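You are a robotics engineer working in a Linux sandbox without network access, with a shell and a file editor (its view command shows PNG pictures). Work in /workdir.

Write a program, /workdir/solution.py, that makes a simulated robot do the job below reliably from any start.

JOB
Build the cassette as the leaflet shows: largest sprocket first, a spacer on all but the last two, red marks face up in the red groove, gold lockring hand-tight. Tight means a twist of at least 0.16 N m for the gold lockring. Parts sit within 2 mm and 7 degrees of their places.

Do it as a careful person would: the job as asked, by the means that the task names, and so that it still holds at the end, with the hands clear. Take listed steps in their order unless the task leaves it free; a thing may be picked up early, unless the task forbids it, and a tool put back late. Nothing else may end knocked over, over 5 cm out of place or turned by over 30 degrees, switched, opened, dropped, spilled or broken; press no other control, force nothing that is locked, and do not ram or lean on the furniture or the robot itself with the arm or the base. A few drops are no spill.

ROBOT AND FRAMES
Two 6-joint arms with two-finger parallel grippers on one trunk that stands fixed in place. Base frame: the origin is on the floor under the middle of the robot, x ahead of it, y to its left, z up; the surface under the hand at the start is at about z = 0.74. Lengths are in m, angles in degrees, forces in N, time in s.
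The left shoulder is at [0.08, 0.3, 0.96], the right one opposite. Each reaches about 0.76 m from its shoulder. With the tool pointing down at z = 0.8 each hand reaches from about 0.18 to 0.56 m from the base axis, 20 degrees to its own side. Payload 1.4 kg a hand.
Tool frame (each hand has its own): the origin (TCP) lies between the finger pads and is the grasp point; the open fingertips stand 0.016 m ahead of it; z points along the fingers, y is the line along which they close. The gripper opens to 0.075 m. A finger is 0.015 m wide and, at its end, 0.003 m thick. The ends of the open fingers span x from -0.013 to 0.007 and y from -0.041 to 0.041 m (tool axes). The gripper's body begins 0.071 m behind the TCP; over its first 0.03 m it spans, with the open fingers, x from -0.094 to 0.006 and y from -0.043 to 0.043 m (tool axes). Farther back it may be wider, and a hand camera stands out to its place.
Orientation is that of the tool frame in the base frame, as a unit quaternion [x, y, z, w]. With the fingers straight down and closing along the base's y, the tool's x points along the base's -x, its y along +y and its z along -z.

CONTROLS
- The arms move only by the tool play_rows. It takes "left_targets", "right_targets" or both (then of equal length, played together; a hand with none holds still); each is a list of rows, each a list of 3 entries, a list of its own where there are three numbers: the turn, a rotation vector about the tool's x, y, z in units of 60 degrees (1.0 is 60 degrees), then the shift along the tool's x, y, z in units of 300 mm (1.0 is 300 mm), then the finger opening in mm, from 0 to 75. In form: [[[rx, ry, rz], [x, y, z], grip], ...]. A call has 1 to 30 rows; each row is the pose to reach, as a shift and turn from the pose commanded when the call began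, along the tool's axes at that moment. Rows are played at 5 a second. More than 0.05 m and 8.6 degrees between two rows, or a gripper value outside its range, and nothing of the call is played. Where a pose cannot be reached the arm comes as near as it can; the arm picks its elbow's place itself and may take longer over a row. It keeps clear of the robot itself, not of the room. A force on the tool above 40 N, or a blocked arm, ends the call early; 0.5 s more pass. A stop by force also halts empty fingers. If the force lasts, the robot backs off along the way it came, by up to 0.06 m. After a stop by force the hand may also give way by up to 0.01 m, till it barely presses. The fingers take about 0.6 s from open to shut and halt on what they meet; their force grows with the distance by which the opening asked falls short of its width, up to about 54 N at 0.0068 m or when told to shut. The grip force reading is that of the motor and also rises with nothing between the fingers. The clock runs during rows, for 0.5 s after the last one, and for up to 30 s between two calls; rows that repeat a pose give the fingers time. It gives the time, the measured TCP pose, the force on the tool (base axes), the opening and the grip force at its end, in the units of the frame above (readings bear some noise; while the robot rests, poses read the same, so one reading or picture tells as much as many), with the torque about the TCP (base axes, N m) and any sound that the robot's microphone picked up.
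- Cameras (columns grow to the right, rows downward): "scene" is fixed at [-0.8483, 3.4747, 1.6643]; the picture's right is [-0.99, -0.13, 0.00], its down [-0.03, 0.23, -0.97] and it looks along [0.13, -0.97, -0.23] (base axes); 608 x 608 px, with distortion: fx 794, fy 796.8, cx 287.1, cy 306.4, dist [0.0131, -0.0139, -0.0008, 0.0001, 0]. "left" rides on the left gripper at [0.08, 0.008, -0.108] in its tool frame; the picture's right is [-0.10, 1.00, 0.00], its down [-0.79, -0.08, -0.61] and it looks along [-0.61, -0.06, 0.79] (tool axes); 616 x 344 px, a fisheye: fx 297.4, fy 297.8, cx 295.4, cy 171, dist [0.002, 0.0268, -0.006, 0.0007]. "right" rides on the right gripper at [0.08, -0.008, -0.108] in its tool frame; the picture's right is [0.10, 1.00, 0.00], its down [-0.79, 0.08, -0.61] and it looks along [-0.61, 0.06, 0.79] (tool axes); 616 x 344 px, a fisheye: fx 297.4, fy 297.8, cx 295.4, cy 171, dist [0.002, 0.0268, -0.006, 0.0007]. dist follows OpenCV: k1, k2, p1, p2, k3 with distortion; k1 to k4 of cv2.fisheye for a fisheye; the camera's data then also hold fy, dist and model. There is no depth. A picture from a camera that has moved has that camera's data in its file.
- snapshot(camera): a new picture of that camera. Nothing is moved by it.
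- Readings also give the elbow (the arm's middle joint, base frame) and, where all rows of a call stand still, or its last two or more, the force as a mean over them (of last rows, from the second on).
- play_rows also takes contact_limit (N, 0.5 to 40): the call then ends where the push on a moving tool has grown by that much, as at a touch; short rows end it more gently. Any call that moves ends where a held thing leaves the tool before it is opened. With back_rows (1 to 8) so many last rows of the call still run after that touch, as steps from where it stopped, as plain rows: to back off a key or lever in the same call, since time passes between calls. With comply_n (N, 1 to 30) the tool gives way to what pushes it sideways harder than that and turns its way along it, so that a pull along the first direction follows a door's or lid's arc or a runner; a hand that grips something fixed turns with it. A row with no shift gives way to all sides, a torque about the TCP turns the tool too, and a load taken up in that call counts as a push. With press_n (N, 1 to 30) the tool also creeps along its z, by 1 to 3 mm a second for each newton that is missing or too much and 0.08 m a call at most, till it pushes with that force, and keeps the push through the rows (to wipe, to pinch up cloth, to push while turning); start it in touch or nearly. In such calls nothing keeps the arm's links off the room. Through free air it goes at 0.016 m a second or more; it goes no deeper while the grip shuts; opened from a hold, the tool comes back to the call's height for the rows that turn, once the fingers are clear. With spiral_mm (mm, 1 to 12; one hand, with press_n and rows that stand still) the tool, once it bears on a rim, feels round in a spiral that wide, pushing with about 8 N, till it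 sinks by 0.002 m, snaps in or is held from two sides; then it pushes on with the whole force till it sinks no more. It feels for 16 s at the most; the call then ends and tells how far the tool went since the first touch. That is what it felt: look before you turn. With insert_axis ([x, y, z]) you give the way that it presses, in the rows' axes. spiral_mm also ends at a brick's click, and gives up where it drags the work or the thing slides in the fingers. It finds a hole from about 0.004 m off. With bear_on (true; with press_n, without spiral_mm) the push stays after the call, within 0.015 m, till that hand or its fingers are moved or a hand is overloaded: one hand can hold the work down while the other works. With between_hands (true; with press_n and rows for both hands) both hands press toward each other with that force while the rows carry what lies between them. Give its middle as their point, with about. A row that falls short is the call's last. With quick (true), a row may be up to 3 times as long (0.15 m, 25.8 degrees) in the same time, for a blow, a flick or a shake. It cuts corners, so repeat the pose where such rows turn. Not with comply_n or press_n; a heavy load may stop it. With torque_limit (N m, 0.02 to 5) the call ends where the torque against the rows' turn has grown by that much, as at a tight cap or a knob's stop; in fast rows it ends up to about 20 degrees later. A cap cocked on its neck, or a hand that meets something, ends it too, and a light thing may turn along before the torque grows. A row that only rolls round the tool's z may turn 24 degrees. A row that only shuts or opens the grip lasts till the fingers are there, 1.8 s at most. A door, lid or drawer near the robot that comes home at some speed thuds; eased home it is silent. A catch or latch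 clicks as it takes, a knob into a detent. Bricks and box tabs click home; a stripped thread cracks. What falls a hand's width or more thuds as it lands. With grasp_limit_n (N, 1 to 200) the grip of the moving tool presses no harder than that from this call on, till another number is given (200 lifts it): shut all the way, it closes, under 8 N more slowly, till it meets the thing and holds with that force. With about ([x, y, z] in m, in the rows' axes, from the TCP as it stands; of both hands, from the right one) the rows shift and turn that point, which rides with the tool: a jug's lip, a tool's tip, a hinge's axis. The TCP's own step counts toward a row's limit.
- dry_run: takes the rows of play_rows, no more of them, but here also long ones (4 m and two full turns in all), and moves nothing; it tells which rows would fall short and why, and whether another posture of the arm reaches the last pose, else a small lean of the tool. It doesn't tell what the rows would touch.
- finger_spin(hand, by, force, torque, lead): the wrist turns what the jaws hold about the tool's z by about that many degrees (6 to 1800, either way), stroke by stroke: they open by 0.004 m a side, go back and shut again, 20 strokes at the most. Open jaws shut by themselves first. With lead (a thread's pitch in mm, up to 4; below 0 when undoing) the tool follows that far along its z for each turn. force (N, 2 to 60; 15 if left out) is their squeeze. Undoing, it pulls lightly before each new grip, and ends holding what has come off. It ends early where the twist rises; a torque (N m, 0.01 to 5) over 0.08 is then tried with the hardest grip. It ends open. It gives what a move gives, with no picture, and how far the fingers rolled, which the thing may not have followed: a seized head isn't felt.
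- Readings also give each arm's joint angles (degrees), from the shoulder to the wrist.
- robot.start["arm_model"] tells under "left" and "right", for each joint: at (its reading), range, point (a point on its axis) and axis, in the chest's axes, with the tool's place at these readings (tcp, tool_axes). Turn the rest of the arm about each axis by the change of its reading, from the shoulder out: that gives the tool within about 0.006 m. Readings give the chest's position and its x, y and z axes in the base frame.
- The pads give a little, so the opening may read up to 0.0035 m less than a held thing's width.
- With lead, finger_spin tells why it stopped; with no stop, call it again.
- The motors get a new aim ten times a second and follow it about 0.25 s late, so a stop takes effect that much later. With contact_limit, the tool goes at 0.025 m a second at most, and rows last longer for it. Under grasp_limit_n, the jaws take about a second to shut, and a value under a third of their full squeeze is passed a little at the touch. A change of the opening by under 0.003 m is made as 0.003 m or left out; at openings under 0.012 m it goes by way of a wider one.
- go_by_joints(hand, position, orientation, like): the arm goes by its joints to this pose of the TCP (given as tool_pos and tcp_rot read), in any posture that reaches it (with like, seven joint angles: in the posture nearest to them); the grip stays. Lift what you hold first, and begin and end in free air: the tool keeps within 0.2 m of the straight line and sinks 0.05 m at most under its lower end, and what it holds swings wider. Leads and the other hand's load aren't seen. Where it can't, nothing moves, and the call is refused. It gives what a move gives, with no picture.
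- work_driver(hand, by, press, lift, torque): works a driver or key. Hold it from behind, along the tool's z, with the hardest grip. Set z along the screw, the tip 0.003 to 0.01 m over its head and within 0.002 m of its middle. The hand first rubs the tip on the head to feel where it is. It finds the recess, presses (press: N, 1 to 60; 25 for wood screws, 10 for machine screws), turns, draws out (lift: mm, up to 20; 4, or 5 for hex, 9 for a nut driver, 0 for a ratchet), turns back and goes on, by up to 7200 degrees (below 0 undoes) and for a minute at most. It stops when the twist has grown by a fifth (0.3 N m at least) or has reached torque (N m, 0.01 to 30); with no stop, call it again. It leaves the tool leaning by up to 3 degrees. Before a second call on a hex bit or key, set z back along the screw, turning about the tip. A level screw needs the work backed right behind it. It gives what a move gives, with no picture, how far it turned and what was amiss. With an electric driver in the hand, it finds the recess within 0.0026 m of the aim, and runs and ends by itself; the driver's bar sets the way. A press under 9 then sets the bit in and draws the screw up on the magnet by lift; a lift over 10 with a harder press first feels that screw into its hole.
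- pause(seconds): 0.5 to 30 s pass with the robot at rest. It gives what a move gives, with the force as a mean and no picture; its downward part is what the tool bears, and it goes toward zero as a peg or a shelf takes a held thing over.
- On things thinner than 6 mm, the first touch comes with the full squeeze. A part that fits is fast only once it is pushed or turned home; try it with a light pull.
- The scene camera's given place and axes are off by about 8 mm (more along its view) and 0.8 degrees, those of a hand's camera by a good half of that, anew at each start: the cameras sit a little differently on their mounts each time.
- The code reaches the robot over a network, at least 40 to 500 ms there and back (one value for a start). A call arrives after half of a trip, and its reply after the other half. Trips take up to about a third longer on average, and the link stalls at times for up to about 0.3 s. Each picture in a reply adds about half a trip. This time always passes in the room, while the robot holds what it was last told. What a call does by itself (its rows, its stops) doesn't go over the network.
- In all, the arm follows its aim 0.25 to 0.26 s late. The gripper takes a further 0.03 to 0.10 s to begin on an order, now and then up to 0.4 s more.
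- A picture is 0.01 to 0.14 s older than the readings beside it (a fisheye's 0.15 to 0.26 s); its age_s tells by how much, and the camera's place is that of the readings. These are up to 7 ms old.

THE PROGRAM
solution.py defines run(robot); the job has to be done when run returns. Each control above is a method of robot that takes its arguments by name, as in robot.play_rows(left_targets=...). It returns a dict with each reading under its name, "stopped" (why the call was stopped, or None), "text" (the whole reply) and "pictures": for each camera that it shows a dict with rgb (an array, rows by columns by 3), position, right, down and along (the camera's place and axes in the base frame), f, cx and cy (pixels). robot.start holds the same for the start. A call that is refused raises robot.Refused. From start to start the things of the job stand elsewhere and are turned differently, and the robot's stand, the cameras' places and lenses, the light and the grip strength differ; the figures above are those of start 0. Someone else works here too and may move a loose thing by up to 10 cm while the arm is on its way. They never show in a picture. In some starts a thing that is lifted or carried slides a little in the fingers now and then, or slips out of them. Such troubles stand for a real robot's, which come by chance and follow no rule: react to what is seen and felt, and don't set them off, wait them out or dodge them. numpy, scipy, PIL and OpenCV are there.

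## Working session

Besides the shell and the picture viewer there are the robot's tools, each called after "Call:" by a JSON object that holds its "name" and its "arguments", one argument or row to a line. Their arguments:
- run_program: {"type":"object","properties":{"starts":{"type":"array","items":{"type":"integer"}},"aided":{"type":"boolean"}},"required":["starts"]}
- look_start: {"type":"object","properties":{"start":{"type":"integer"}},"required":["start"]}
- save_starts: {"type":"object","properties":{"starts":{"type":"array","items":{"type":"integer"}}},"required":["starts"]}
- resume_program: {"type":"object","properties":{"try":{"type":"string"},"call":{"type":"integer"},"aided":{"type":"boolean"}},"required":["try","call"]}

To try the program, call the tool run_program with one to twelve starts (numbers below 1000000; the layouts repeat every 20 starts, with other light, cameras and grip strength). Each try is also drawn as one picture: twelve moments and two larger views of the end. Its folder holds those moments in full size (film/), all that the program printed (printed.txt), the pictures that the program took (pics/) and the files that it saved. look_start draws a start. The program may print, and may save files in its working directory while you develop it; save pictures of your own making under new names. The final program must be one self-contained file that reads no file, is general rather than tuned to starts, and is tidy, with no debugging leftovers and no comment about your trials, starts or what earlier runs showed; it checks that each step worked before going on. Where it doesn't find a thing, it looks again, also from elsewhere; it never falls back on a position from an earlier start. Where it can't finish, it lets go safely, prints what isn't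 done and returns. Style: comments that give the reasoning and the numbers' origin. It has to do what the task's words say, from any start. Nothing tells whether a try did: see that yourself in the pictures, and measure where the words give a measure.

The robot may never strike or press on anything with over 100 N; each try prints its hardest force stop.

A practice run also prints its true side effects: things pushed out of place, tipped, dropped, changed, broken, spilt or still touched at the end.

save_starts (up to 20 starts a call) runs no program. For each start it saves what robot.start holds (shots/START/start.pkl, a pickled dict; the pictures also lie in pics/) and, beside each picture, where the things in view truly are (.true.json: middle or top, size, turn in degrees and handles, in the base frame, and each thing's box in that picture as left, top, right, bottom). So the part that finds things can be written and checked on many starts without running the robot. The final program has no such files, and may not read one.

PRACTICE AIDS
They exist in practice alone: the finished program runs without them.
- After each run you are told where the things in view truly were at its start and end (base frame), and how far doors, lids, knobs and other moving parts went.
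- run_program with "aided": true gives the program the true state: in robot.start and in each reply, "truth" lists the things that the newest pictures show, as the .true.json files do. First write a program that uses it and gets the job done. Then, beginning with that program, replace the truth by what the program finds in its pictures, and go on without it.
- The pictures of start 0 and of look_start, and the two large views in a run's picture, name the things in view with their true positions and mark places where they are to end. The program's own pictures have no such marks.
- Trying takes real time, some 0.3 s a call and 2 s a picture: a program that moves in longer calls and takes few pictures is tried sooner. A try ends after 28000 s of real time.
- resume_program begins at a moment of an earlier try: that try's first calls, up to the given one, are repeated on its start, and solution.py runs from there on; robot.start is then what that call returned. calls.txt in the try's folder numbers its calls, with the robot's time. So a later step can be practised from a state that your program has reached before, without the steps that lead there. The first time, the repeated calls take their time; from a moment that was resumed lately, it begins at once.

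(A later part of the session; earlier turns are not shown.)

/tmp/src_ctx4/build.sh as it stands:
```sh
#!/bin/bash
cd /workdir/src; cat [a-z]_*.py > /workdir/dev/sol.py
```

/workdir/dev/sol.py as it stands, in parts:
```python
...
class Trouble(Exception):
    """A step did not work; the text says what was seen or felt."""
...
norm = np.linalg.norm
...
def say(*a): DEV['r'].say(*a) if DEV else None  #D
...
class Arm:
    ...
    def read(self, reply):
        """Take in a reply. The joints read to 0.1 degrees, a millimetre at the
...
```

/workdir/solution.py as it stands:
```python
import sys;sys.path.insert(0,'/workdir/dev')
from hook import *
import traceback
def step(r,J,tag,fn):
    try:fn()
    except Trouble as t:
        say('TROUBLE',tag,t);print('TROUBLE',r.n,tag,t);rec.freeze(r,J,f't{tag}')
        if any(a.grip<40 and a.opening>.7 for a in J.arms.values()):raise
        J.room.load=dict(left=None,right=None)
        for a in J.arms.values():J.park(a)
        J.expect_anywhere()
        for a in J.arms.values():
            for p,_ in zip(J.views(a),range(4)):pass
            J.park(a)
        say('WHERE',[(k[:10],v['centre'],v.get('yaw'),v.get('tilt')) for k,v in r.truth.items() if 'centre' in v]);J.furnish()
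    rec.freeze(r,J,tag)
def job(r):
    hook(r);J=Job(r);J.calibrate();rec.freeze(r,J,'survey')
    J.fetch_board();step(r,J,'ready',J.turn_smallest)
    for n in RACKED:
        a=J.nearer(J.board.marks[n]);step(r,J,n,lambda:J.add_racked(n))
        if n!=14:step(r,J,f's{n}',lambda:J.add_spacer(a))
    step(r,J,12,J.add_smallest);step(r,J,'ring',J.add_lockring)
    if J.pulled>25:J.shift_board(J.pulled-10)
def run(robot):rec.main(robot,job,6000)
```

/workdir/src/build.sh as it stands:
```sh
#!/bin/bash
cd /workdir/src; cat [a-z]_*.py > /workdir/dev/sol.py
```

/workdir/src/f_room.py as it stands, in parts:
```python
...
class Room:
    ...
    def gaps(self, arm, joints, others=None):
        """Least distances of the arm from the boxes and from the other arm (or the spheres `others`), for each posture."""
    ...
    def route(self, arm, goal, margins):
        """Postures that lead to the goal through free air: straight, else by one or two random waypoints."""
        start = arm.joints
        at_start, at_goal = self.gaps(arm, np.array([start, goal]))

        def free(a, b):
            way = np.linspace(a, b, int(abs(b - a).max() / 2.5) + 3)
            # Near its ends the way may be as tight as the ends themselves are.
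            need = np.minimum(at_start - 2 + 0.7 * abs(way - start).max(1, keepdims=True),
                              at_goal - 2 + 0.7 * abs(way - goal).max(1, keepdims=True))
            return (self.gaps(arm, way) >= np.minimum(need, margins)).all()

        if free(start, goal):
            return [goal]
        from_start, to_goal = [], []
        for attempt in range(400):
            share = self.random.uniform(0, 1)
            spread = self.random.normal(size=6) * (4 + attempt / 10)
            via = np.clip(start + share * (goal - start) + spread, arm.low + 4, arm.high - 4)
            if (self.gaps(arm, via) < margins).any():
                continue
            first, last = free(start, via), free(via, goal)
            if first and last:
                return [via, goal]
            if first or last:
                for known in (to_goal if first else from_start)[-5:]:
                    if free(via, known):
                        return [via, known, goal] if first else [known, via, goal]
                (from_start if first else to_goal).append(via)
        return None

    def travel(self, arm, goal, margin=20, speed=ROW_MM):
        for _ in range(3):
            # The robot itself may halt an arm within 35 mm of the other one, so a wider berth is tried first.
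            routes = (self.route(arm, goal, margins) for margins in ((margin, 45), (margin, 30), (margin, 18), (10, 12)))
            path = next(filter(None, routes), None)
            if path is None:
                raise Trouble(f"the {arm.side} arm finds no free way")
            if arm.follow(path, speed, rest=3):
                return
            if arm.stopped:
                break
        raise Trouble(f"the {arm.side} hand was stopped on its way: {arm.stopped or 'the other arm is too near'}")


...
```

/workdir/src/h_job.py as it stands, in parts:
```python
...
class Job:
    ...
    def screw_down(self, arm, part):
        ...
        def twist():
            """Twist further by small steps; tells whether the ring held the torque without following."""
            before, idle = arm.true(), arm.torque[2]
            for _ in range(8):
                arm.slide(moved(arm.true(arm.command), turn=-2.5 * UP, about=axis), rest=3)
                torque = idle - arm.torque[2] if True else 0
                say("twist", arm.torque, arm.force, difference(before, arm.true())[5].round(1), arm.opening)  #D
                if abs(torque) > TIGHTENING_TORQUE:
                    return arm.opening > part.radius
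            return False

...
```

```bash
cd /workdir; python - <<'EOF'
p='src/f_room.py';s=open(p).read()
old=s[s.index("        if free(start, goal):"):s.index("    def travel(")]
new='''        if free(start, goal):
            return [goal]
        # Ways grow from both ends by random waypoints, which stray farther as the search goes on.
        trees = [[start]], [[goal]]
        for attempt in range(500):
            tree = trees[attempt % 2]
            near = tree[self.random.integers(len(tree))][-1]
            near = near + self.random.uniform(0, 1) ** 2 * ((goal, start)[attempt % 2] - near)
            via = np.clip(near + self.random.normal(size=6) * min(4 + attempt / 10, 25), arm.low + 4, arm.high - 4)
            if (self.gaps(arm, via) < margins).any():
                continue
            nearest = [sorted(tree, key=lambda way: norm(way[-1] - via) + 20 * len(way))[:3] for tree in trees]
            ways = [next((way + [via] for way in options if free(way[-1], via)), None) for options in nearest]
            if all(ways):
                path, rest = [start], ways[0][1:] + ways[1][-2::-1]
                while rest:
                    skipped = next((k for k in range(len(rest) - 1, 0, -1) if free(path[-1], rest[k])), 0)
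                    path, rest = path + [rest[skipped]], rest[skipped + 1:]
                return path[1:]
            for tree, way in zip(trees, ways):
                tree += [way] if way else []
        return None

'''
s=s.replace(old,new).replace('through free air: straight, else by one or two random waypoints.','through free air; None if none are found.')
s=s.replace("""            if path is None:
                raise Trouble(f"the {arm.side} arm finds no free way")
""","""            if path is None:
                raise Trouble(f"the {arm.side} arm finds no free way")
            if len(path) > 1: say("route", len(path), round(sum(map(norm, np.diff([arm.joints] + path, axis=0)))), round(norm(goal - arm.joints)), np.min([self.gaps(arm, np.linspace(a, b, 30)).min(0) for a, b in zip([arm.joints] + path, path)], 0))  #D
""")
open(p,'w').write(s)
EOF
src/build.sh; for L in D B; do (timeout 280 python dev/fake2.py $L 2>&1 | tail -3); grep route /tmp/log.txt | cut -c1-60 | paste - - - ; done
```

```text
sol.Trouble: the lockring doesn't get tight

calls 703 real 26 cpu 24
[28] route 2 195 193 [ 44.84 277.4 ]	[31] route 2 81 76 [ 36.08 184.51]	[51] route 2 194 193 [ 39.86 257.5 ]
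[54] route 2 86 76 [ 36.08 195.65]	[58] route 2 110 109 [ 17.83 252.5 ]	[72] route 2 110 106 [ 20.04 252.56]
[82] route 3 330 262 [ 8.48 25.08]	[96] route 2 138 94 [ 7.04 93.36]	[107] route 2 66 51 [12.32 20.99]
[129] route 4 323 257 [ 9.14 25.06]	[143] route 3 126 99 [ 5.03 45.41]	[154] route 3 89 48 [11.32 21.72]
[176] route 5 331 244 [10.62 30.78]	[190] route 3 112 95 [15.01 78.97]	[201] route 3 88 68 [14.64 21.51]
[223] route 3 315 238 [12.21 35.47]	[237] route 2 97 96 [ 16.2 136.8]	[248] route 2 83 64 [20.7  23.53]
[270] route 3 254 237 [14.08 35.36]	[295] route 2 94 84 [15.88 26.41]	[315] route 2 118 118 [ 34.88 137.67]
[317] route 2 261 231 [13.72 28.17]	[342] route 3 96 80 [13.14 20.92]	[364] route 2 298 237 [15.24 36.78]
[389] route 3 75 70 [19.31 22.39]	[401] route 5 249 164 [20.92 41.55]	[413] route 4 196 170 [18.15 16.44]
sol.Trouble: the lockring doesn't get tight

calls 702 real 24 cpu 23
[28] route 2 195 193 [ 44.84 277.4 ]	[31] route 2 81 76 [ 36.08 184.51]	[51] route 2 194 193 [ 39.86 257.5 ]
[54] route 2 86 76 [ 36.08 195.65]	[58] route 2 96 94 [ 18.81 308.24]	[72] route 2 104 100 [ 19.04 308.27]
[82] route 3 334 264 [ 8.38 23.89]	[96] route 3 139 98 [  7.04 100.86]	[107] route 2 75 48 [12.7  20.33]
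[129] route 5 315 255 [ 8.73 22.68]	[143] route 3 136 95 [ 5.03 62.09]	[154] route 3 80 51 [11.34 22.22]
[176] route 4 285 243 [10.62 29.03]	[189] route 2 100 96 [ 21.56 103.41]	[200] route 3 82 65 [20.7  22.99]
[222] route 2 262 239 [12.27 36.76]	[236] route 3 108 95 [ 19.73 138.65]	[247] route 4 92 68 [14.66 21.68]
[267] route 2 122 122 [22.68 94.92]	[269] route 3 281 234 [14.08 28.47]	[294] route 3 100 80 [12.46 25.39]
[314] route 2 122 121 [ 21.88 137.14]	[316] route 3 263 236 [15.24 26.49]	[341] route 3 106 83 [11.34 24.59]
[361] route 2 118 117 [ 35.19 139.08]	[363] route 2 261 232 [15.24 30.2 ]	[388] route 3 104 68 [12.74 18.94]
[400] route 4 213 154 [21.07 41.53]	[410] route 2 129 124 [21.58 39.08]	[412] route 4 197 153 [24.83 18.23]
```

```bash
cd /workdir; sed -i 's/ if True else 0//' src/h_job.py; sed -i 's/job,6000/job,7500/' solution.py; src/build.sh; for L in A C; do (timeout 280 python dev/fake2.py $L 2>&1 | tail -3); done
```

```text
sol.Trouble: the lockring doesn't get tight

calls 734 real 23 cpu 22
sol.Trouble: the lockring doesn't get tight

calls 730 real 26 cpu 25
```

Call:
{"name": "run_program", "arguments": {
  "starts": [45,46,47,48,49,50,51,52,53,54,55,56],
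  "aided": true
}}

```text
start 45: the program ran to its end; ended at 224 s after 91 calls; force stops 0; side effects: cs sprocket is still touched; picture: runs/025_start45/film.png
truly, at the start (base frame, m): thirty-two-tooth sprocket middle [0.536, 0.265, 0.822], turned -90.0 degrees; cassette spacer middle [0.346, 0.142, 0.763], turned -90.0 degrees; twenty-eight-tooth sprocket middle [0.516, -0.225, 0.814], turned -90.0 degrees; cassette spacer middle [0.421, 0.142, 0.763], turned -90.0 degrees; twenty-four-tooth sprocket middle [0.466, 0.265, 0.806], turned -90.0 degrees; cassette spacer middle [0.496, 0.142, 0.763], turned -90.0 degrees; twenty-one-tooth sprocket middle [0.436, -0.225, 0.8], turned -90.0 degrees; cassette spacer middle [0.346, -0.102, 0.763], turned -90.0 degrees; eighteen-tooth sprocket middle [0.401, 0.264, 0.795], turned -90.0 degrees; cassette spacer middle [0.421, -0.102, 0.763], turned -90.0 degrees; sixteen-tooth sprocket middle [0.361, -0.227, 0.791], turned -90.0 degrees; cassette spacer middle [0.496, -0.102, 0.763], turned -90.0 degrees; fourteen-tooth sprocket middle [0.341, 0.263, 0.787], turned -90.0 degrees; twelve-tooth sprocket middle [0.356, 0.062, 0.764], turned -90.0 degrees; gold lockring middle [0.356, -0.022, 0.764], turned -90.0 degrees; red t-shirt middle [0.458, -0.526, 0.77], its own corners (two of the hem, then the upper outer ends) [[0.551, -0.453, 0.743], [0.414, -0.489, 0.742], [0.418, -0.509, 0.754], [0.541, -0.537, 0.741]], the middle of its top edge [0.398, -0.561, 0.745], 19% lying open
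truly, at the end (base frame, m): thirty-two-tooth sprocket middle [0.471, 0.062, 0.921], turned 140.0 degrees; cassette spacer middle [0.346, 0.142, 0.763], turned -90.0 degrees; twenty-eight-tooth sprocket middle [0.516, -0.225, 0.815], turned -90.0 degrees; cassette spacer middle [0.421, 0.142, 0.763], turned -90.0 degrees; twenty-four-tooth sprocket middle [0.466, 0.265, 0.807], turned -90.0 degrees; cassette spacer middle [0.496, 0.142, 0.763], turned -90.0 degrees; twenty-one-tooth sprocket middle [0.436, -0.225, 0.801], turned -90.0 degrees; cassette spacer middle [0.346, -0.102, 0.763], turned -90.0 degrees; eighteen-tooth sprocket middle [0.401, 0.264, 0.795], turned -90.0 degrees; cassette spacer middle [0.421, -0.102, 0.763], turned -90.0 degrees; sixteen-tooth sprocket middle [0.361, -0.227, 0.791], turned -90.0 degrees; cassette spacer middle [0.496, -0.102, 0.763], turned -90.0 degrees; fourteen-tooth sprocket middle [0.341, 0.263, 0.787], turned -90.0 degrees; twelve-tooth sprocket middle [0.357, 0.06, 0.764], turned 87.0 degrees; gold lockring middle [0.356, -0.022, 0.764], turned -90.0 degrees; hub stand middle [0.501, 0.02, 0.835], turned -90.0 degrees
TROUBLE 91 32 the 32-tooth sprocket isn't seen in the fingers
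 < part.thickness - 2.3)
  File "/workdir/dev/sol.py", line 1444, in enter
    raise Trouble(f"the {part.name} isn't seen in the fingers")
sol.Trouble: the 32-tooth sprocket isn't seen in the fingers

calls 91 real 282 cpu 10

start 46: the program ran to its end; ended at 631 s after 265 calls; force stops 0; side effects: cs spacer is still touched; picture: runs/025_start46/film.png
truly, at the start (base frame, m): thirty-two-tooth sprocket middle [0.586, 0.215, 0.822], turned -90.0 degrees; cassette spacer middle [0.396, 0.092, 0.763], turned -90.0 degrees; twenty-eight-tooth sprocket middle [0.566, -0.275, 0.814], turned -90.0 degrees; cassette spacer middle [0.471, 0.092, 0.763], turned -90.0 degrees; twenty-four-tooth sprocket middle [0.516, 0.215, 0.806], turned -90.0 degrees; cassette spacer middle [0.546, 0.092, 0.763], turned -90.0 degrees; twenty-one-tooth sprocket middle [0.486, -0.275, 0.8], turned -90.0 degrees; cassette spacer middle [0.396, -0.152, 0.763], turned -90.0 degrees; eighteen-tooth sprocket middle [0.451, 0.214, 0.795], turned -90.0 degrees; cassette spacer middle [0.471, -0.152, 0.763], turned -90.0 degrees; sixteen-tooth sprocket middle [0.411, -0.277, 0.791], turned -90.0 degrees; cassette spacer middle [0.546, -0.152, 0.763], turned -90.0 degrees; fourteen-tooth sprocket middle [0.391, 0.213, 0.787], turned -90.0 degrees; twelve-tooth sprocket middle [0.406, 0.012, 0.764], turned -90.0 degrees; gold lockring middle [0.406, -0.072, 0.764], turned -90.0 degrees; red t-shirt middle [0.508, -0.576, 0.77], its own corners (two of the hem, then the upper outer ends) [[0.601, -0.503, 0.743], [0.464, -0.539, 0.742], [0.468, -0.559, 0.754], [0.591, -0.587, 0.741]], the middle of its top edge [0.448, -0.611, 0.745], 19% lying open
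truly, at the end (base frame, m): thirty-two-tooth sprocket middle [0.518, -0.03, 0.885], turned 90.0 degrees; twenty-eight-tooth sprocket middle [0.518, -0.03, 0.89], turned 90.0 degrees; cassette spacer middle [0.512, -0.032, 0.925], turned -101.0 degrees; twenty-four-tooth sprocket middle [0.518, -0.03, 0.894], turned 90.0 degrees; twenty-one-tooth sprocket middle [0.451, -0.275, 0.801], turned -90.0 degrees; cassette spacer middle [0.362, -0.151, 0.763], turned -90.0 degrees; eighteen-tooth sprocket middle [0.42, 0.214, 0.795], turned -91.0 degrees; cassette spacer middle [0.437, -0.152, 0.763], turned -90.0 degrees; sixteen-tooth sprocket middle [0.376, -0.276, 0.791], turned -90.0 degrees; cassette spacer middle [0.518, -0.03, 0.892], turned -83.0 degrees; fourteen-tooth sprocket middle [0.361, 0.215, 0.787], turned -91.0 degrees; gold lockring middle [0.373, -0.071, 0.764], turned -90.0 degrees; hub stand middle [0.518, -0.03, 0.835], turned -90.0 degrees; cassette parts board middle [0.463, -0.03, 0.758], turned -90.0 degrees; cassette leaflet middle [0.766, -0.03, 0.873], turned -90.0 degrees
TROUBLE 265 s24 the spacer isn't seen in the fingers
 seen[2, 3] < part.thickness - 2.3)
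  File "/workdir/dev/sol.py", line 1444, in enter
    raise Trouble(f"the {part.name} isn't seen in the fingers")
sol.Trouble: the spacer isn't seen in the fingers

calls 265 real 1292 cpu 14

start 47: the program ran to its end; ended at 1409 s after 622 calls; force stops 0; side effects: none; picture: runs/025_start47/film.png
truly, at the start (base frame, m): thirty-two-tooth sprocket middle [0.536, 0.215, 0.822], turned -90.0 degrees; cassette spacer middle [0.346, 0.092, 0.763], turned -90.0 degrees; twenty-eight-tooth sprocket middle [0.516, -0.275, 0.814], turned -90.0 degrees; cassette spacer middle [0.421, 0.092, 0.763], turned -90.0 degrees; twenty-four-tooth sprocket middle [0.466, 0.215, 0.806], turned -90.0 degrees; cassette spacer middle [0.496, 0.092, 0.763], turned -90.0 degrees; twenty-one-tooth sprocket middle [0.436, -0.275, 0.8], turned -90.0 degrees; cassette spacer middle [0.346, -0.152, 0.763], turned -90.0 degrees; eighteen-tooth sprocket middle [0.401, 0.214, 0.795], turned -90.0 degrees; cassette spacer middle [0.421, -0.152, 0.763], turned -90.0 degrees; sixteen-tooth sprocket middle [0.361, -0.277, 0.791], turned -90.0 degrees; cassette spacer middle [0.496, -0.152, 0.763], turned -90.0 degrees; fourteen-tooth sprocket middle [0.341, 0.213, 0.787], turned -90.0 degrees; twelve-tooth sprocket middle [0.356, 0.012, 0.764], turned -90.0 degrees; gold lockring middle [0.356, -0.072, 0.764], turned -90.0 degrees; red t-shirt middle [0.458, -0.576, 0.77], its own corners (two of the hem, then the upper outer ends) [[0.551, -0.503, 0.743], [0.414, -0.539, 0.742], [0.418, -0.559, 0.754], [0.541, -0.587, 0.741]], the middle of its top edge [0.398, -0.611, 0.745], 19% lying open
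truly, at the end (base frame, m): thirty-two-tooth sprocket middle [0.502, -0.03, 0.885], turned 90.0 degrees; twenty-eight-tooth sprocket middle [0.502, -0.029, 0.89], turned 90.0 degrees; twenty-four-tooth sprocket middle [0.502, -0.029, 0.894], turned 90.0 degrees; twenty-one-tooth sprocket middle [0.502, -0.029, 0.899], turned 90.0 degrees; eighteen-tooth sprocket middle [0.502, -0.029, 0.904], turned 90.0 degrees; sixteen-tooth sprocket middle [0.502, -0.03, 0.908], turned 90.0 degrees; fourteen-tooth sprocket middle [0.502, -0.03, 0.913], turned 89.0 degrees; twelve-tooth sprocket middle [0.357, 0.01, 0.764], turned 92.0 degrees; gold lockring middle [0.502, -0.03, 0.918], turned -161.0 degrees; hub stand middle [0.502, -0.03, 0.835], turned -90.0 degrees; cassette parts board middle [0.446, -0.03, 0.758], turned -90.0 degrees; cassette leaflet middle [0.716, -0.03, 0.873], turned -90.0 degrees
TROUBLE 410 12 the 12-tooth sprocket isn't on its peg
calls 622 real 3487 cpu 22

start 48: the program ran to its end; ended at 254 s after 116 calls; force stops 0; side effects: cs spacer is still touched; picture: runs/025_start48/film.png
truly, at the start (base frame, m): thirty-two-tooth sprocket middle [0.536, 0.265, 0.822], turned -90.0 degrees; cassette spacer middle [0.346, 0.142, 0.763], turned -90.0 degrees; twenty-eight-tooth sprocket middle [0.516, -0.225, 0.814], turned -90.0 degrees; cassette spacer middle [0.421, 0.142, 0.763], turned -90.0 degrees; twenty-four-tooth sprocket middle [0.466, 0.265, 0.806], turned -90.0 degrees; cassette spacer middle [0.496, 0.142, 0.763], turned -90.0 degrees; twenty-one-tooth sprocket middle [0.436, -0.225, 0.8], turned -90.0 degrees; cassette spacer middle [0.346, -0.102, 0.763], turned -90.0 degrees; eighteen-tooth sprocket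 middle [0.401, 0.264, 0.795], turned -90.0 degrees; cassette spacer middle [0.421, -0.102, 0.763], turned -90.0 degrees; sixteen-tooth sprocket middle [0.361, -0.227, 0.791], turned -90.0 degrees; cassette spacer middle [0.496, -0.102, 0.763], turned -90.0 degrees; fourteen-tooth sprocket middle [0.341, 0.263, 0.787], turned -90.0 degrees; twelve-tooth sprocket middle [0.356, 0.062, 0.764], turned -90.0 degrees; gold lockring middle [0.356, -0.022, 0.764], turned -90.0 degrees; red t-shirt middle [0.458, -0.526, 0.77], its own corners (two of the hem, then the upper outer ends) [[0.551, -0.453, 0.743], [0.414, -0.489, 0.742], [0.418, -0.509, 0.754], [0.541, -0.537, 0.741]], the middle of its top edge [0.398, -0.561, 0.745], 19% lying open
truly, at the end (base frame, m): thirty-two-tooth sprocket middle [0.501, 0.02, 0.885], turned 90.0 degrees; cassette spacer middle [0.346, 0.142, 0.763], turned -90.0 degrees; twenty-eight-tooth sprocket middle [0.516, -0.225, 0.814], turned -90.0 degrees; cassette spacer middle [0.421, 0.142, 0.763], turned -90.0 degrees; twenty-four-tooth sprocket middle [0.466, 0.265, 0.806], turned -90.0 degrees; cassette spacer middle [0.501, 0.02, 0.904], turned -97.0 degrees; twenty-one-tooth sprocket middle [0.436, -0.225, 0.8], turned -90.0 degrees; cassette spacer middle [0.346, -0.102, 0.763], turned -90.0 degrees; eighteen-tooth sprocket middle [0.401, 0.264, 0.795], turned -90.0 degrees; cassette spacer middle [0.421, -0.102, 0.763], turned -90.0 degrees; sixteen-tooth sprocket middle [0.361, -0.227, 0.791], turned -90.0 degrees; cassette spacer middle [0.496, -0.102, 0.763], turned -90.0 degrees; fourteen-tooth sprocket middle [0.341, 0.263, 0.787], turned -90.0 degrees; twelve-tooth sprocket middle [0.357, 0.063, 0.764], turned 92.0 degrees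; gold lockring middle [0.356, -0.022, 0.764], turned -90.0 degrees; hub stand middle [0.501, 0.02, 0.835], turned -90.0 degrees
TROUBLE 116 s32 the left hand was stopped: out of reach
^^^^^^^^
  File "/workdir/dev/sol.py", line 282, in slide
    raise Trouble(f"the {self.side} hand was stopped: {self.stopped or 'out of reach'}")
sol.Trouble: the left hand was stopped: out of reach

calls 116 real 334 cpu 8

start 49: the program ran to its end; ended at 259 s after 116 calls; force stops 0; side effects: none; picture: runs/025_start49/film.png
truly, at the start (base frame, m): thirty-two-tooth sprocket middle [0.586, 0.215, 0.822], turned -90.0 degrees; cassette spacer middle [0.396, 0.092, 0.763], turned -90.0 degrees; twenty-eight-tooth sprocket middle [0.566, -0.275, 0.814], turned -90.0 degrees; cassette spacer middle [0.471, 0.092, 0.763], turned -90.0 degrees; twenty-four-tooth sprocket middle [0.516, 0.215, 0.806], turned -90.0 degrees; cassette spacer middle [0.546, 0.092, 0.763], turned -90.0 degrees; twenty-one-tooth sprocket middle [0.486, -0.275, 0.8], turned -90.0 degrees; cassette spacer middle [0.396, -0.152, 0.763], turned -90.0 degrees; eighteen-tooth sprocket middle [0.451, 0.214, 0.795], turned -90.0 degrees; cassette spacer middle [0.471, -0.152, 0.763], turned -90.0 degrees; sixteen-tooth sprocket middle [0.411, -0.277, 0.791], turned -90.0 degrees; cassette spacer middle [0.546, -0.152, 0.763], turned -90.0 degrees; fourteen-tooth sprocket middle [0.391, 0.213, 0.787], turned -90.0 degrees; twelve-tooth sprocket middle [0.406, 0.012, 0.764], turned -90.0 degrees; gold lockring middle [0.406, -0.072, 0.764], turned -90.0 degrees; red t-shirt middle [0.508, -0.576, 0.77], its own corners (two of the hem, then the upper outer ends) [[0.601, -0.503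, 0.743], [0.464, -0.539, 0.742], [0.468, -0.559, 0.754], [0.591, -0.587, 0.741]], the middle of its top edge [0.448, -0.611, 0.745], 19% lying open
truly, at the end (base frame, m): thirty-two-tooth sprocket middle [0.537, 0.215, 0.822], turned -90.0 degrees; cassette spacer middle [0.347, 0.093, 0.763], turned -90.0 degrees; twenty-eight-tooth sprocket middle [0.516, -0.275, 0.815], turned -90.0 degrees; cassette spacer middle [0.422, 0.092, 0.763], turned -90.0 degrees; twenty-four-tooth sprocket middle [0.467, 0.215, 0.807], turned -90.0 degrees; cassette spacer middle [0.497, 0.092, 0.763], turned -90.0 degrees; twenty-one-tooth sprocket middle [0.436, -0.275, 0.8], turned -90.0 degrees; cassette spacer middle [0.346, -0.151, 0.763], turned -90.0 degrees; eighteen-tooth sprocket middle [0.402, 0.214, 0.795], turned -90.0 degrees; cassette spacer middle [0.421, -0.152, 0.763], turned -90.0 degrees; sixteen-tooth sprocket middle [0.36, -0.276, 0.791], turned -90.0 degrees; cassette spacer middle [0.496, -0.152, 0.763], turned -90.0 degrees; fourteen-tooth sprocket middle [0.342, 0.214, 0.787], turned -90.0 degrees; twelve-tooth sprocket middle [0.359, 0.012, 0.764], turned 113.0 degrees; gold lockring middle [0.356, -0.071, 0.764], turned -90.0 degrees; cassette parts board middle [0.447, -0.03, 0.758], turned -90.0 degrees
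TROUBLE 116 ready the 12-tooth sprocket isn't on its peg
nd_pose((0, 0, 15), middle, 90, 0))
  File "/workdir/dev/sol.py", line 1270, in see_smallest
    raise Trouble(f"the {part.name} isn't on its peg")
sol.Trouble: the 12-tooth sprocket isn't on its peg

calls 116 real 516 cpu 7

start 50: the program ran to its end; ended at 952 s after 449 calls; force stops 0; side effects: cs sprocket is still touched; picture: runs/025_start50/film.png
truly, at the start (base frame, m): thirty-two-tooth sprocket middle [0.536, 0.215, 0.822], turned -90.0 degrees; cassette spacer middle [0.346, 0.092, 0.763], turned -90.0 degrees; twenty-eight-tooth sprocket middle [0.516, -0.275, 0.814], turned -90.0 degrees; cassette spacer middle [0.421, 0.092, 0.763], turned -90.0 degrees; twenty-four-tooth sprocket middle [0.466, 0.215, 0.806], turned -90.0 degrees; cassette spacer middle [0.496, 0.092, 0.763], turned -90.0 degrees; twenty-one-tooth sprocket middle [0.436, -0.275, 0.8], turned -90.0 degrees; cassette spacer middle [0.346, -0.152, 0.763], turned -90.0 degrees; eighteen-tooth sprocket middle [0.401, 0.214, 0.795], turned -90.0 degrees; cassette spacer middle [0.421, -0.152, 0.763], turned -90.0 degrees; sixteen-tooth sprocket middle [0.361, -0.277, 0.791], turned -90.0 degrees; cassette spacer middle [0.496, -0.152, 0.763], turned -90.0 degrees; fourteen-tooth sprocket middle [0.341, 0.213, 0.787], turned -90.0 degrees; twelve-tooth sprocket middle [0.356, 0.012, 0.764], turned -90.0 degrees; gold lockring middle [0.356, -0.072, 0.764], turned -90.0 degrees; red t-shirt middle [0.458, -0.576, 0.77], its own corners (two of the hem, then the upper outer ends) [[0.551, -0.503, 0.743], [0.414, -0.539, 0.742], [0.418, -0.559, 0.754], [0.541, -0.587, 0.741]], the middle of its top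 edge [0.398, -0.611, 0.745], 19% lying open
truly, at the end (base frame, m): thirty-two-tooth sprocket middle [0.501, -0.03, 0.885], turned 91.0 degrees; twenty-eight-tooth sprocket middle [0.501, -0.03, 0.89], turned 91.0 degrees; twenty-four-tooth sprocket middle [0.501, -0.03, 0.894], turned 90.0 degrees; twenty-one-tooth sprocket middle [0.501, -0.03, 0.899], turned 90.0 degrees; cassette spacer middle [0.501, -0.03, 0.911], turned -82.0 degrees; eighteen-tooth sprocket middle [0.501, -0.03, 0.904], turned 90.0 degrees; sixteen-tooth sprocket middle [0.501, -0.03, 0.908], turned 90.0 degrees; fourteen-tooth sprocket middle [0.501, 0.212, 0.765], turned -136.0 degrees; twelve-tooth sprocket middle [0.501, -0.03, 0.915], turned 90.0 degrees; gold lockring middle [0.356, -0.072, 0.764], turned -90.0 degrees; hub stand middle [0.501, -0.03, 0.835], turned -90.0 degrees; cassette parts board middle [0.446, -0.03, 0.758], turned -90.0 degrees; cassette leaflet middle [0.716, -0.03, 0.873], turned -90.0 degrees
TROUBLE 404 14 the left hand was stopped on its way: stopped in row 25 (left hand): the held thing left the tool; the commanded pose is now the measured one
TROUBLE 449 12 the left hand was stopped: out of reach
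^^^^^^^^
  File "/workdir/dev/sol.py", line 282, in slide
    raise Trouble(f"the {self.side} hand was stopped: {self.stopped or 'out of reach'}")
sol.Trouble: the left hand was stopped: out of reach

calls 449 real 1726 cpu 22

start 51: the program ran to its end; ended at 273 s after 116 calls; force stops 0; side effects: none; picture: runs/025_start51/film.png
truly, at the start (base frame, m): thirty-two-tooth sprocket middle [0.586, 0.215, 0.822], turned -90.0 degrees; cassette spacer middle [0.396, 0.092, 0.763], turned -90.0 degrees; twenty-eight-tooth sprocket middle [0.566, -0.275, 0.814], turned -90.0 degrees; cassette spacer middle [0.471, 0.092, 0.763], turned -90.0 degrees; twenty-four-tooth sprocket middle [0.516, 0.215, 0.806], turned -90.0 degrees; cassette spacer middle [0.546, 0.092, 0.763], turned -90.0 degrees; twenty-one-tooth sprocket middle [0.486, -0.275, 0.8], turned -90.0 degrees; cassette spacer middle [0.396, -0.152, 0.763], turned -90.0 degrees; eighteen-tooth sprocket middle [0.451, 0.214, 0.795], turned -90.0 degrees; cassette spacer middle [0.471, -0.152, 0.763], turned -90.0 degrees; sixteen-tooth sprocket middle [0.411, -0.277, 0.791], turned -90.0 degrees; cassette spacer middle [0.546, -0.152, 0.763], turned -90.0 degrees; fourteen-tooth sprocket middle [0.391, 0.213, 0.787], turned -90.0 degrees; twelve-tooth sprocket middle [0.406, 0.012, 0.764], turned -90.0 degrees; gold lockring middle [0.406, -0.072, 0.764], turned -90.0 degrees; red t-shirt middle [0.508, -0.576, 0.77], its own corners (two of the hem, then the upper outer ends) [[0.601, -0.503, 0.743], [0.464, -0.539, 0.742], [0.468, -0.559, 0.754], [0.591, -0.587, 0.741]], the middle of its top edge [0.448, -0.611, 0.745], 19% lying open
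truly, at the end (base frame, m): thirty-two-tooth sprocket middle [0.539, 0.217, 0.822], turned -89.0 degrees; cassette spacer middle [0.35, 0.092, 0.763], turned -89.0 degrees; twenty-eight-tooth sprocket middle [0.524, -0.273, 0.814], turned -89.0 degrees; cassette spacer middle [0.425, 0.093, 0.763], turned -89.0 degrees; twenty-four-tooth sprocket middle [0.468, 0.216, 0.806], turned -89.0 degrees; cassette spacer middle [0.5, 0.094, 0.763], turned -89.0 degrees; twenty-one-tooth sprocket middle [0.444, -0.274, 0.8], turned -89.0 degrees; cassette spacer middle [0.353, -0.152, 0.763], turned -89.0 degrees; eighteen-tooth sprocket middle [0.404, 0.214, 0.795], turned -89.0 degrees; cassette spacer middle [0.428, -0.151, 0.763], turned -89.0 degrees; sixteen-tooth sprocket middle [0.369, -0.276, 0.791], turned -89.0 degrees; cassette spacer middle [0.503, -0.15, 0.763], turned -89.0 degrees; fourteen-tooth sprocket middle [0.344, 0.214, 0.787], turned -89.0 degrees; twelve-tooth sprocket middle [0.363, 0.012, 0.765], turned 118.0 degrees; gold lockring middle [0.362, -0.072, 0.764], turned -89.0 degrees; cassette parts board middle [0.451, -0.029, 0.758], turned -89.0 degrees
TROUBLE 116 ready the 12-tooth sprocket isn't on its peg
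nd_pose((0, 0, 15), middle, 90, 0))
  File "/workdir/dev/sol.py", line 1270, in see_smallest
    raise Trouble(f"the {part.name} isn't on its peg")
sol.Trouble: the 12-tooth sprocket isn't on its peg

calls 116 real 546 cpu 7

start 52: the program ran to its end; ended at 1654 s after 625 calls; force stops 0; side effects: none; picture: runs/025_start52/film.png
truly, at the start (base frame, m): thirty-two-tooth sprocket middle [0.536, 0.215, 0.822], turned -90.0 degrees; cassette spacer middle [0.346, 0.092, 0.763], turned -90.0 degrees; twenty-eight-tooth sprocket middle [0.516, -0.275, 0.814], turned -90.0 degrees; cassette spacer middle [0.421, 0.092, 0.763], turned -90.0 degrees; twenty-four-tooth sprocket middle [0.466, 0.215, 0.806], turned -90.0 degrees; cassette spacer middle [0.496, 0.092, 0.763], turned -90.0 degrees; twenty-one-tooth sprocket middle [0.436, -0.275, 0.8], turned -90.0 degrees; cassette spacer middle [0.346, -0.152, 0.763], turned -90.0 degrees; eighteen-tooth sprocket middle [0.401, 0.214, 0.795], turned -90.0 degrees; cassette spacer middle [0.421, -0.152, 0.763], turned -90.0 degrees; sixteen-tooth sprocket middle [0.361, -0.277, 0.791], turned -90.0 degrees; cassette spacer middle [0.496, -0.152, 0.763], turned -90.0 degrees; fourteen-tooth sprocket middle [0.341, 0.213, 0.787], turned -90.0 degrees; twelve-tooth sprocket middle [0.356, 0.012, 0.764], turned -90.0 degrees; gold lockring middle [0.356, -0.072, 0.764], turned -90.0 degrees; red t-shirt middle [0.458, -0.576, 0.77], its own corners (two of the hem, then the upper outer ends) [[0.551, -0.503, 0.743], [0.414, -0.539, 0.742], [0.418, -0.559, 0.754], [0.541, -0.587, 0.741]], the middle of its top edge [0.398, -0.611, 0.745], 19% lying open
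truly, at the end (base frame, m): thirty-two-tooth sprocket middle [0.502, -0.03, 0.885], turned 90.0 degrees; twenty-eight-tooth sprocket middle [0.502, -0.029, 0.89], turned 90.0 degrees; twenty-four-tooth sprocket middle [0.502, -0.03, 0.894], turned 90.0 degrees; twenty-one-tooth sprocket middle [0.502, -0.03, 0.899], turned 89.0 degrees; eighteen-tooth sprocket middle [0.502, -0.03, 0.904], turned 91.0 degrees; sixteen-tooth sprocket middle [0.501, -0.029, 0.908], turned 90.0 degrees; fourteen-tooth sprocket middle [0.501, -0.029, 0.913], turned 90.0 degrees; twelve-tooth sprocket middle [0.356, 0.013, 0.764], turned 86.0 degrees; gold lockring middle [0.502, -0.03, 0.918], turned -167.0 degrees; hub stand middle [0.502, -0.03, 0.835], turned -90.0 degrees; cassette parts board middle [0.446, -0.03, 0.758], turned -90.0 degrees; cassette leaflet middle [0.716, -0.03, 0.873], turned -90.0 degrees
TROUBLE 408 12 the left hand was stopped: stopped in row 13 (left hand): the held thing left the tool; the commanded pose is now the measured one
calls 625 real 3658 cpu 22

start 53: the program ran to its end; ended at 385 s after 162 calls; force stops 0; side effects: cs spacer is still touched; picture: runs/025_start53/film.png
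truly, at the start (base frame, m): thirty-two-tooth sprocket middle [0.536, 0.215, 0.822], turned -90.0 degrees; cassette spacer middle [0.346, 0.092, 0.763], turned -90.0 degrees; twenty-eight-tooth sprocket middle [0.516, -0.275, 0.814], turned -90.0 degrees; cassette spacer middle [0.421, 0.092, 0.763], turned -90.0 degrees; twenty-four-tooth sprocket middle [0.466, 0.215, 0.806], turned -90.0 degrees; cassette spacer middle [0.496, 0.092, 0.763], turned -90.0 degrees; twenty-one-tooth sprocket middle [0.436, -0.275, 0.8], turned -90.0 degrees; cassette spacer middle [0.346, -0.152, 0.763], turned -90.0 degrees; eighteen-tooth sprocket middle [0.401, 0.214, 0.795], turned -90.0 degrees; cassette spacer middle [0.421, -0.152, 0.763], turned -90.0 degrees; sixteen-tooth sprocket middle [0.361, -0.277, 0.791], turned -90.0 degrees; cassette spacer middle [0.496, -0.152, 0.763], turned -90.0 degrees; fourteen-tooth sprocket middle [0.341, 0.213, 0.787], turned -90.0 degrees; twelve-tooth sprocket middle [0.356, 0.012, 0.764], turned -90.0 degrees; gold lockring middle [0.356, -0.072, 0.764], turned -90.0 degrees; red t-shirt middle [0.458, -0.576, 0.77], its own corners (two of the hem, then the upper outer ends) [[0.551, -0.503, 0.743], [0.414, -0.539, 0.742], [0.418, -0.559, 0.754], [0.541, -0.587, 0.741]], the middle of its top edge [0.398, -0.611, 0.745], 19% lying open
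truly, at the end (base frame, m): thirty-two-tooth sprocket middle [0.501, -0.03, 0.885], turned 90.0 degrees; cassette spacer middle [0.346, 0.092, 0.763], turned -90.0 degrees; twenty-eight-tooth sprocket middle [0.501, -0.03, 0.89], turned 90.0 degrees; cassette spacer middle [0.421, 0.092, 0.763], turned -90.0 degrees; twenty-four-tooth sprocket middle [0.466, 0.215, 0.807], turned -90.0 degrees; cassette spacer middle [0.501, -0.03, 0.887], turned -97.0 degrees; twenty-one-tooth sprocket middle [0.436, -0.275, 0.801], turned -90.0 degrees; eighteen-tooth sprocket middle [0.401, 0.214, 0.795], turned -90.0 degrees; cassette spacer middle [0.501, -0.029, 0.906], turned -80.0 degrees; fourteen-tooth sprocket middle [0.341, 0.213, 0.787], turned -90.0 degrees; twelve-tooth sprocket middle [0.357, 0.013, 0.764], turned 88.0 degrees; hub stand middle [0.501, -0.03, 0.835], turned -90.0 degrees; cassette parts board middle [0.446, -0.03, 0.758], turned -90.0 degrees; cassette leaflet middle [0.716, -0.03, 0.873], turned -90.0 degrees
TROUBLE 162 s28 the right hand was stopped: out of reach
^^^^^^^
  File "/workdir/dev/sol.py", line 282, in slide
    raise Trouble(f"the {self.side} hand was stopped: {self.stopped or 'out of reach'}")
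sol.Trouble: the right hand was stopped: out of reach

calls 162 real 604 cpu 11

start 54: the program ran to its end; ended at 250 s after 123 calls; force stops 0; side effects: cs spacer is still touched; picture: runs/025_start54/film.png
truly, at the start (base frame, m): thirty-two-tooth sprocket middle [0.536, 0.215, 0.822], turned -90.0 degrees; cassette spacer middle [0.346, 0.092, 0.763], turned -90.0 degrees; twenty-eight-tooth sprocket middle [0.516, -0.275, 0.814], turned -90.0 degrees; cassette spacer middle [0.421, 0.092, 0.763], turned -90.0 degrees; twenty-four-tooth sprocket middle [0.466, 0.215, 0.806], turned -90.0 degrees; cassette spacer middle [0.496, 0.092, 0.763], turned -90.0 degrees; twenty-one-tooth sprocket middle [0.436, -0.275, 0.8], turned -90.0 degrees; cassette spacer middle [0.346, -0.152, 0.763], turned -90.0 degrees; eighteen-tooth sprocket middle [0.401, 0.214, 0.795], turned -90.0 degrees; cassette spacer middle [0.421, -0.152, 0.763], turned -90.0 degrees; sixteen-tooth sprocket middle [0.361, -0.277, 0.791], turned -90.0 degrees; cassette spacer middle [0.496, -0.152, 0.763], turned -90.0 degrees; fourteen-tooth sprocket middle [0.341, 0.213, 0.787], turned -90.0 degrees; twelve-tooth sprocket middle [0.356, 0.012, 0.764], turned -90.0 degrees; gold lockring middle [0.356, -0.072, 0.764], turned -90.0 degrees; red t-shirt middle [0.458, -0.576, 0.77], its own corners (two of the hem, then the upper outer ends) [[0.551, -0.503, 0.743], [0.414, -0.539, 0.742], [0.418, -0.559, 0.754], [0.541, -0.587, 0.741]], the middle of its top edge [0.398, -0.611, 0.745], 19% lying open
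truly, at the end (base frame, m): thirty-two-tooth sprocket middle [0.537, 0.218, 0.822], turned -90.0 degrees; twenty-eight-tooth sprocket middle [0.516, -0.275, 0.815], turned -90.0 degrees; twenty-four-tooth sprocket middle [0.466, 0.215, 0.807], turned -90.0 degrees; cassette spacer middle [0.5, -0.029, 0.928], turned -98.0 degrees; twenty-one-tooth sprocket middle [0.436, -0.275, 0.801], turned -90.0 degrees; cassette spacer middle [0.346, -0.152, 0.763], turned -90.0 degrees; eighteen-tooth sprocket middle [0.401, 0.214, 0.795], turned -90.0 degrees; cassette spacer middle [0.421, -0.152, 0.763], turned -90.0 degrees; sixteen-tooth sprocket middle [0.361, -0.277, 0.791], turned -90.0 degrees; cassette spacer middle [0.496, -0.152, 0.763], turned -90.0 degrees; fourteen-tooth sprocket middle [0.341, 0.213, 0.787], turned -90.0 degrees; twelve-tooth sprocket middle [0.357, 0.012, 0.764], turned 97.0 degrees; gold lockring middle [0.356, -0.072, 0.764], turned -90.0 degrees; hub stand middle [0.501, -0.03, 0.835], turned -90.0 degrees; cassette leaflet middle [0.716, -0.03, 0.873], turned -90.0 degrees; cassette parts board middle [0.446, -0.03, 0.758], turned -90.0 degrees
TROUBLE 82 32 the left hand was stopped: stopped in row 15 (left hand): the held thing left the tool; the commanded pose is now the measured one
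TROUBLE 123 s32 the spacer isn't seen in the fingers
 seen[2, 3] < part.thickness - 2.3)
  File "/workdir/dev/sol.py", line 1444, in enter
    raise Trouble(f"the {part.name} isn't seen in the fingers")
sol.Trouble: the spacer isn't seen in the fingers

calls 123 real 318 cpu 8

start 55: the program ran to its end; ended at 929 s after 392 calls; force stops 0; side effects: cs sprocket is still touched; picture: runs/025_start55/film.png
truly, at the start (base frame, m): thirty-two-tooth sprocket middle [0.536, 0.215, 0.822], turned -90.0 degrees; cassette spacer middle [0.346, 0.092, 0.763], turned -90.0 degrees; twenty-eight-tooth sprocket middle [0.516, -0.275, 0.814], turned -90.0 degrees; cassette spacer middle [0.421, 0.092, 0.763], turned -90.0 degrees; twenty-four-tooth sprocket middle [0.466, 0.215, 0.806], turned -90.0 degrees; cassette spacer middle [0.496, 0.092, 0.763], turned -90.0 degrees; twenty-one-tooth sprocket middle [0.436, -0.275, 0.8], turned -90.0 degrees; cassette spacer middle [0.346, -0.152, 0.763], turned -90.0 degrees; eighteen-tooth sprocket middle [0.401, 0.214, 0.795], turned -90.0 degrees; cassette spacer middle [0.421, -0.152, 0.763], turned -90.0 degrees; sixteen-tooth sprocket middle [0.361, -0.277, 0.791], turned -90.0 degrees; cassette spacer middle [0.496, -0.152, 0.763], turned -90.0 degrees; fourteen-tooth sprocket middle [0.341, 0.213, 0.787], turned -90.0 degrees; twelve-tooth sprocket middle [0.356, 0.012, 0.764], turned -90.0 degrees; gold lockring middle [0.356, -0.072, 0.764], turned -90.0 degrees; red t-shirt middle [0.458, -0.576, 0.77], its own corners (two of the hem, then the upper outer ends) [[0.551, -0.503, 0.743], [0.414, -0.539, 0.742], [0.418, -0.559, 0.754], [0.541, -0.587, 0.741]], the middle of its top edge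 [0.398, -0.611, 0.745], 19% lying open
truly, at the end (base frame, m): thirty-two-tooth sprocket middle [0.501, -0.03, 0.885], turned 91.0 degrees; cassette spacer middle [0.501, -0.03, 0.906], turned -101.0 degrees; twenty-eight-tooth sprocket middle [0.501, -0.03, 0.89], turned 90.0 degrees; cassette spacer middle [0.501, -0.03, 0.897], turned -100.0 degrees; twenty-four-tooth sprocket middle [0.501, -0.03, 0.894], turned 90.0 degrees; twenty-one-tooth sprocket middle [0.501, -0.03, 0.899], turned 90.0 degrees; eighteen-tooth sprocket middle [0.501, -0.03, 0.904], turned 89.0 degrees; sixteen-tooth sprocket middle [0.501, -0.029, 0.934], turned 92.0 degrees; fourteen-tooth sprocket middle [0.341, 0.213, 0.787], turned -90.0 degrees; twelve-tooth sprocket middle [0.358, 0.012, 0.764], turned 94.0 degrees; gold lockring middle [0.356, -0.072, 0.764], turned -90.0 degrees; hub stand middle [0.501, -0.03, 0.835], turned -90.0 degrees; cassette leaflet middle [0.716, -0.03, 0.873], turned -90.0 degrees; cassette parts board middle [0.446, -0.03, 0.758], turned -90.0 degrees
TROUBLE 392 16 the 16-tooth sprocket doesn't go onto the hub
, 3] < part.thickness - 2.3)
  File "/workdir/dev/sol.py", line 1452, in enter
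    raise Trouble(f"the {part.name} doesn't go onto the hub")
sol.Trouble: the 16-tooth sprocket doesn't go onto the hub

calls 392 real 1764 cpu 21

start 56: the program ran to its end; ended at 1541 s after 641 calls; force stops 0; side effects: none; picture: runs/025_start56/film.png
truly, at the start (base frame, m): thirty-two-tooth sprocket middle [0.536, 0.215, 0.822], turned -90.0 degrees; cassette spacer middle [0.346, 0.092, 0.763], turned -90.0 degrees; twenty-eight-tooth sprocket middle [0.516, -0.275, 0.814], turned -90.0 degrees; cassette spacer middle [0.421, 0.092, 0.763], turned -90.0 degrees; twenty-four-tooth sprocket middle [0.466, 0.215, 0.806], turned -90.0 degrees; cassette spacer middle [0.496, 0.092, 0.763], turned -90.0 degrees; twenty-one-tooth sprocket middle [0.436, -0.275, 0.8], turned -90.0 degrees; cassette spacer middle [0.346, -0.152, 0.763], turned -90.0 degrees; eighteen-tooth sprocket middle [0.401, 0.214, 0.795], turned -90.0 degrees; cassette spacer middle [0.421, -0.152, 0.763], turned -90.0 degrees; sixteen-tooth sprocket middle [0.361, -0.277, 0.791], turned -90.0 degrees; cassette spacer middle [0.496, -0.152, 0.763], turned -90.0 degrees; fourteen-tooth sprocket middle [0.341, 0.213, 0.787], turned -90.0 degrees; twelve-tooth sprocket middle [0.356, 0.012, 0.764], turned -90.0 degrees; gold lockring middle [0.356, -0.072, 0.764], turned -90.0 degrees; red t-shirt middle [0.458, -0.576, 0.77], its own corners (two of the hem, then the upper outer ends) [[0.551, -0.503, 0.743], [0.414, -0.539, 0.742], [0.418, -0.559, 0.754], [0.541, -0.587, 0.741]], the middle of its top edge [0.398, -0.611, 0.745], 19% lying open
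truly, at the end (base frame, m): thirty-two-tooth sprocket middle [0.502, -0.03, 0.885], turned 90.0 degrees; twenty-eight-tooth sprocket middle [0.502, -0.03, 0.89], turned 90.0 degrees; twenty-four-tooth sprocket middle [0.502, -0.03, 0.894], turned 90.0 degrees; twenty-one-tooth sprocket middle [0.502, -0.03, 0.899], turned 90.0 degrees; eighteen-tooth sprocket middle [0.502, -0.03, 0.904], turned 90.0 degrees; sixteen-tooth sprocket middle [0.502, -0.03, 0.908], turned 90.0 degrees; fourteen-tooth sprocket middle [0.502, -0.03, 0.913], turned 90.0 degrees; twelve-tooth sprocket middle [0.502, -0.03, 0.916], turned 90.0 degrees; gold lockring middle [0.502, -0.03, 0.918], turned -161.0 degrees; hub stand middle [0.502, -0.03, 0.835], turned -90.0 degrees; cassette parts board middle [0.446, -0.03, 0.758], turned -90.0 degrees; cassette leaflet middle [0.716, -0.03, 0.873], turned -90.0 degrees
calls 641 real 3889 cpu 22
```

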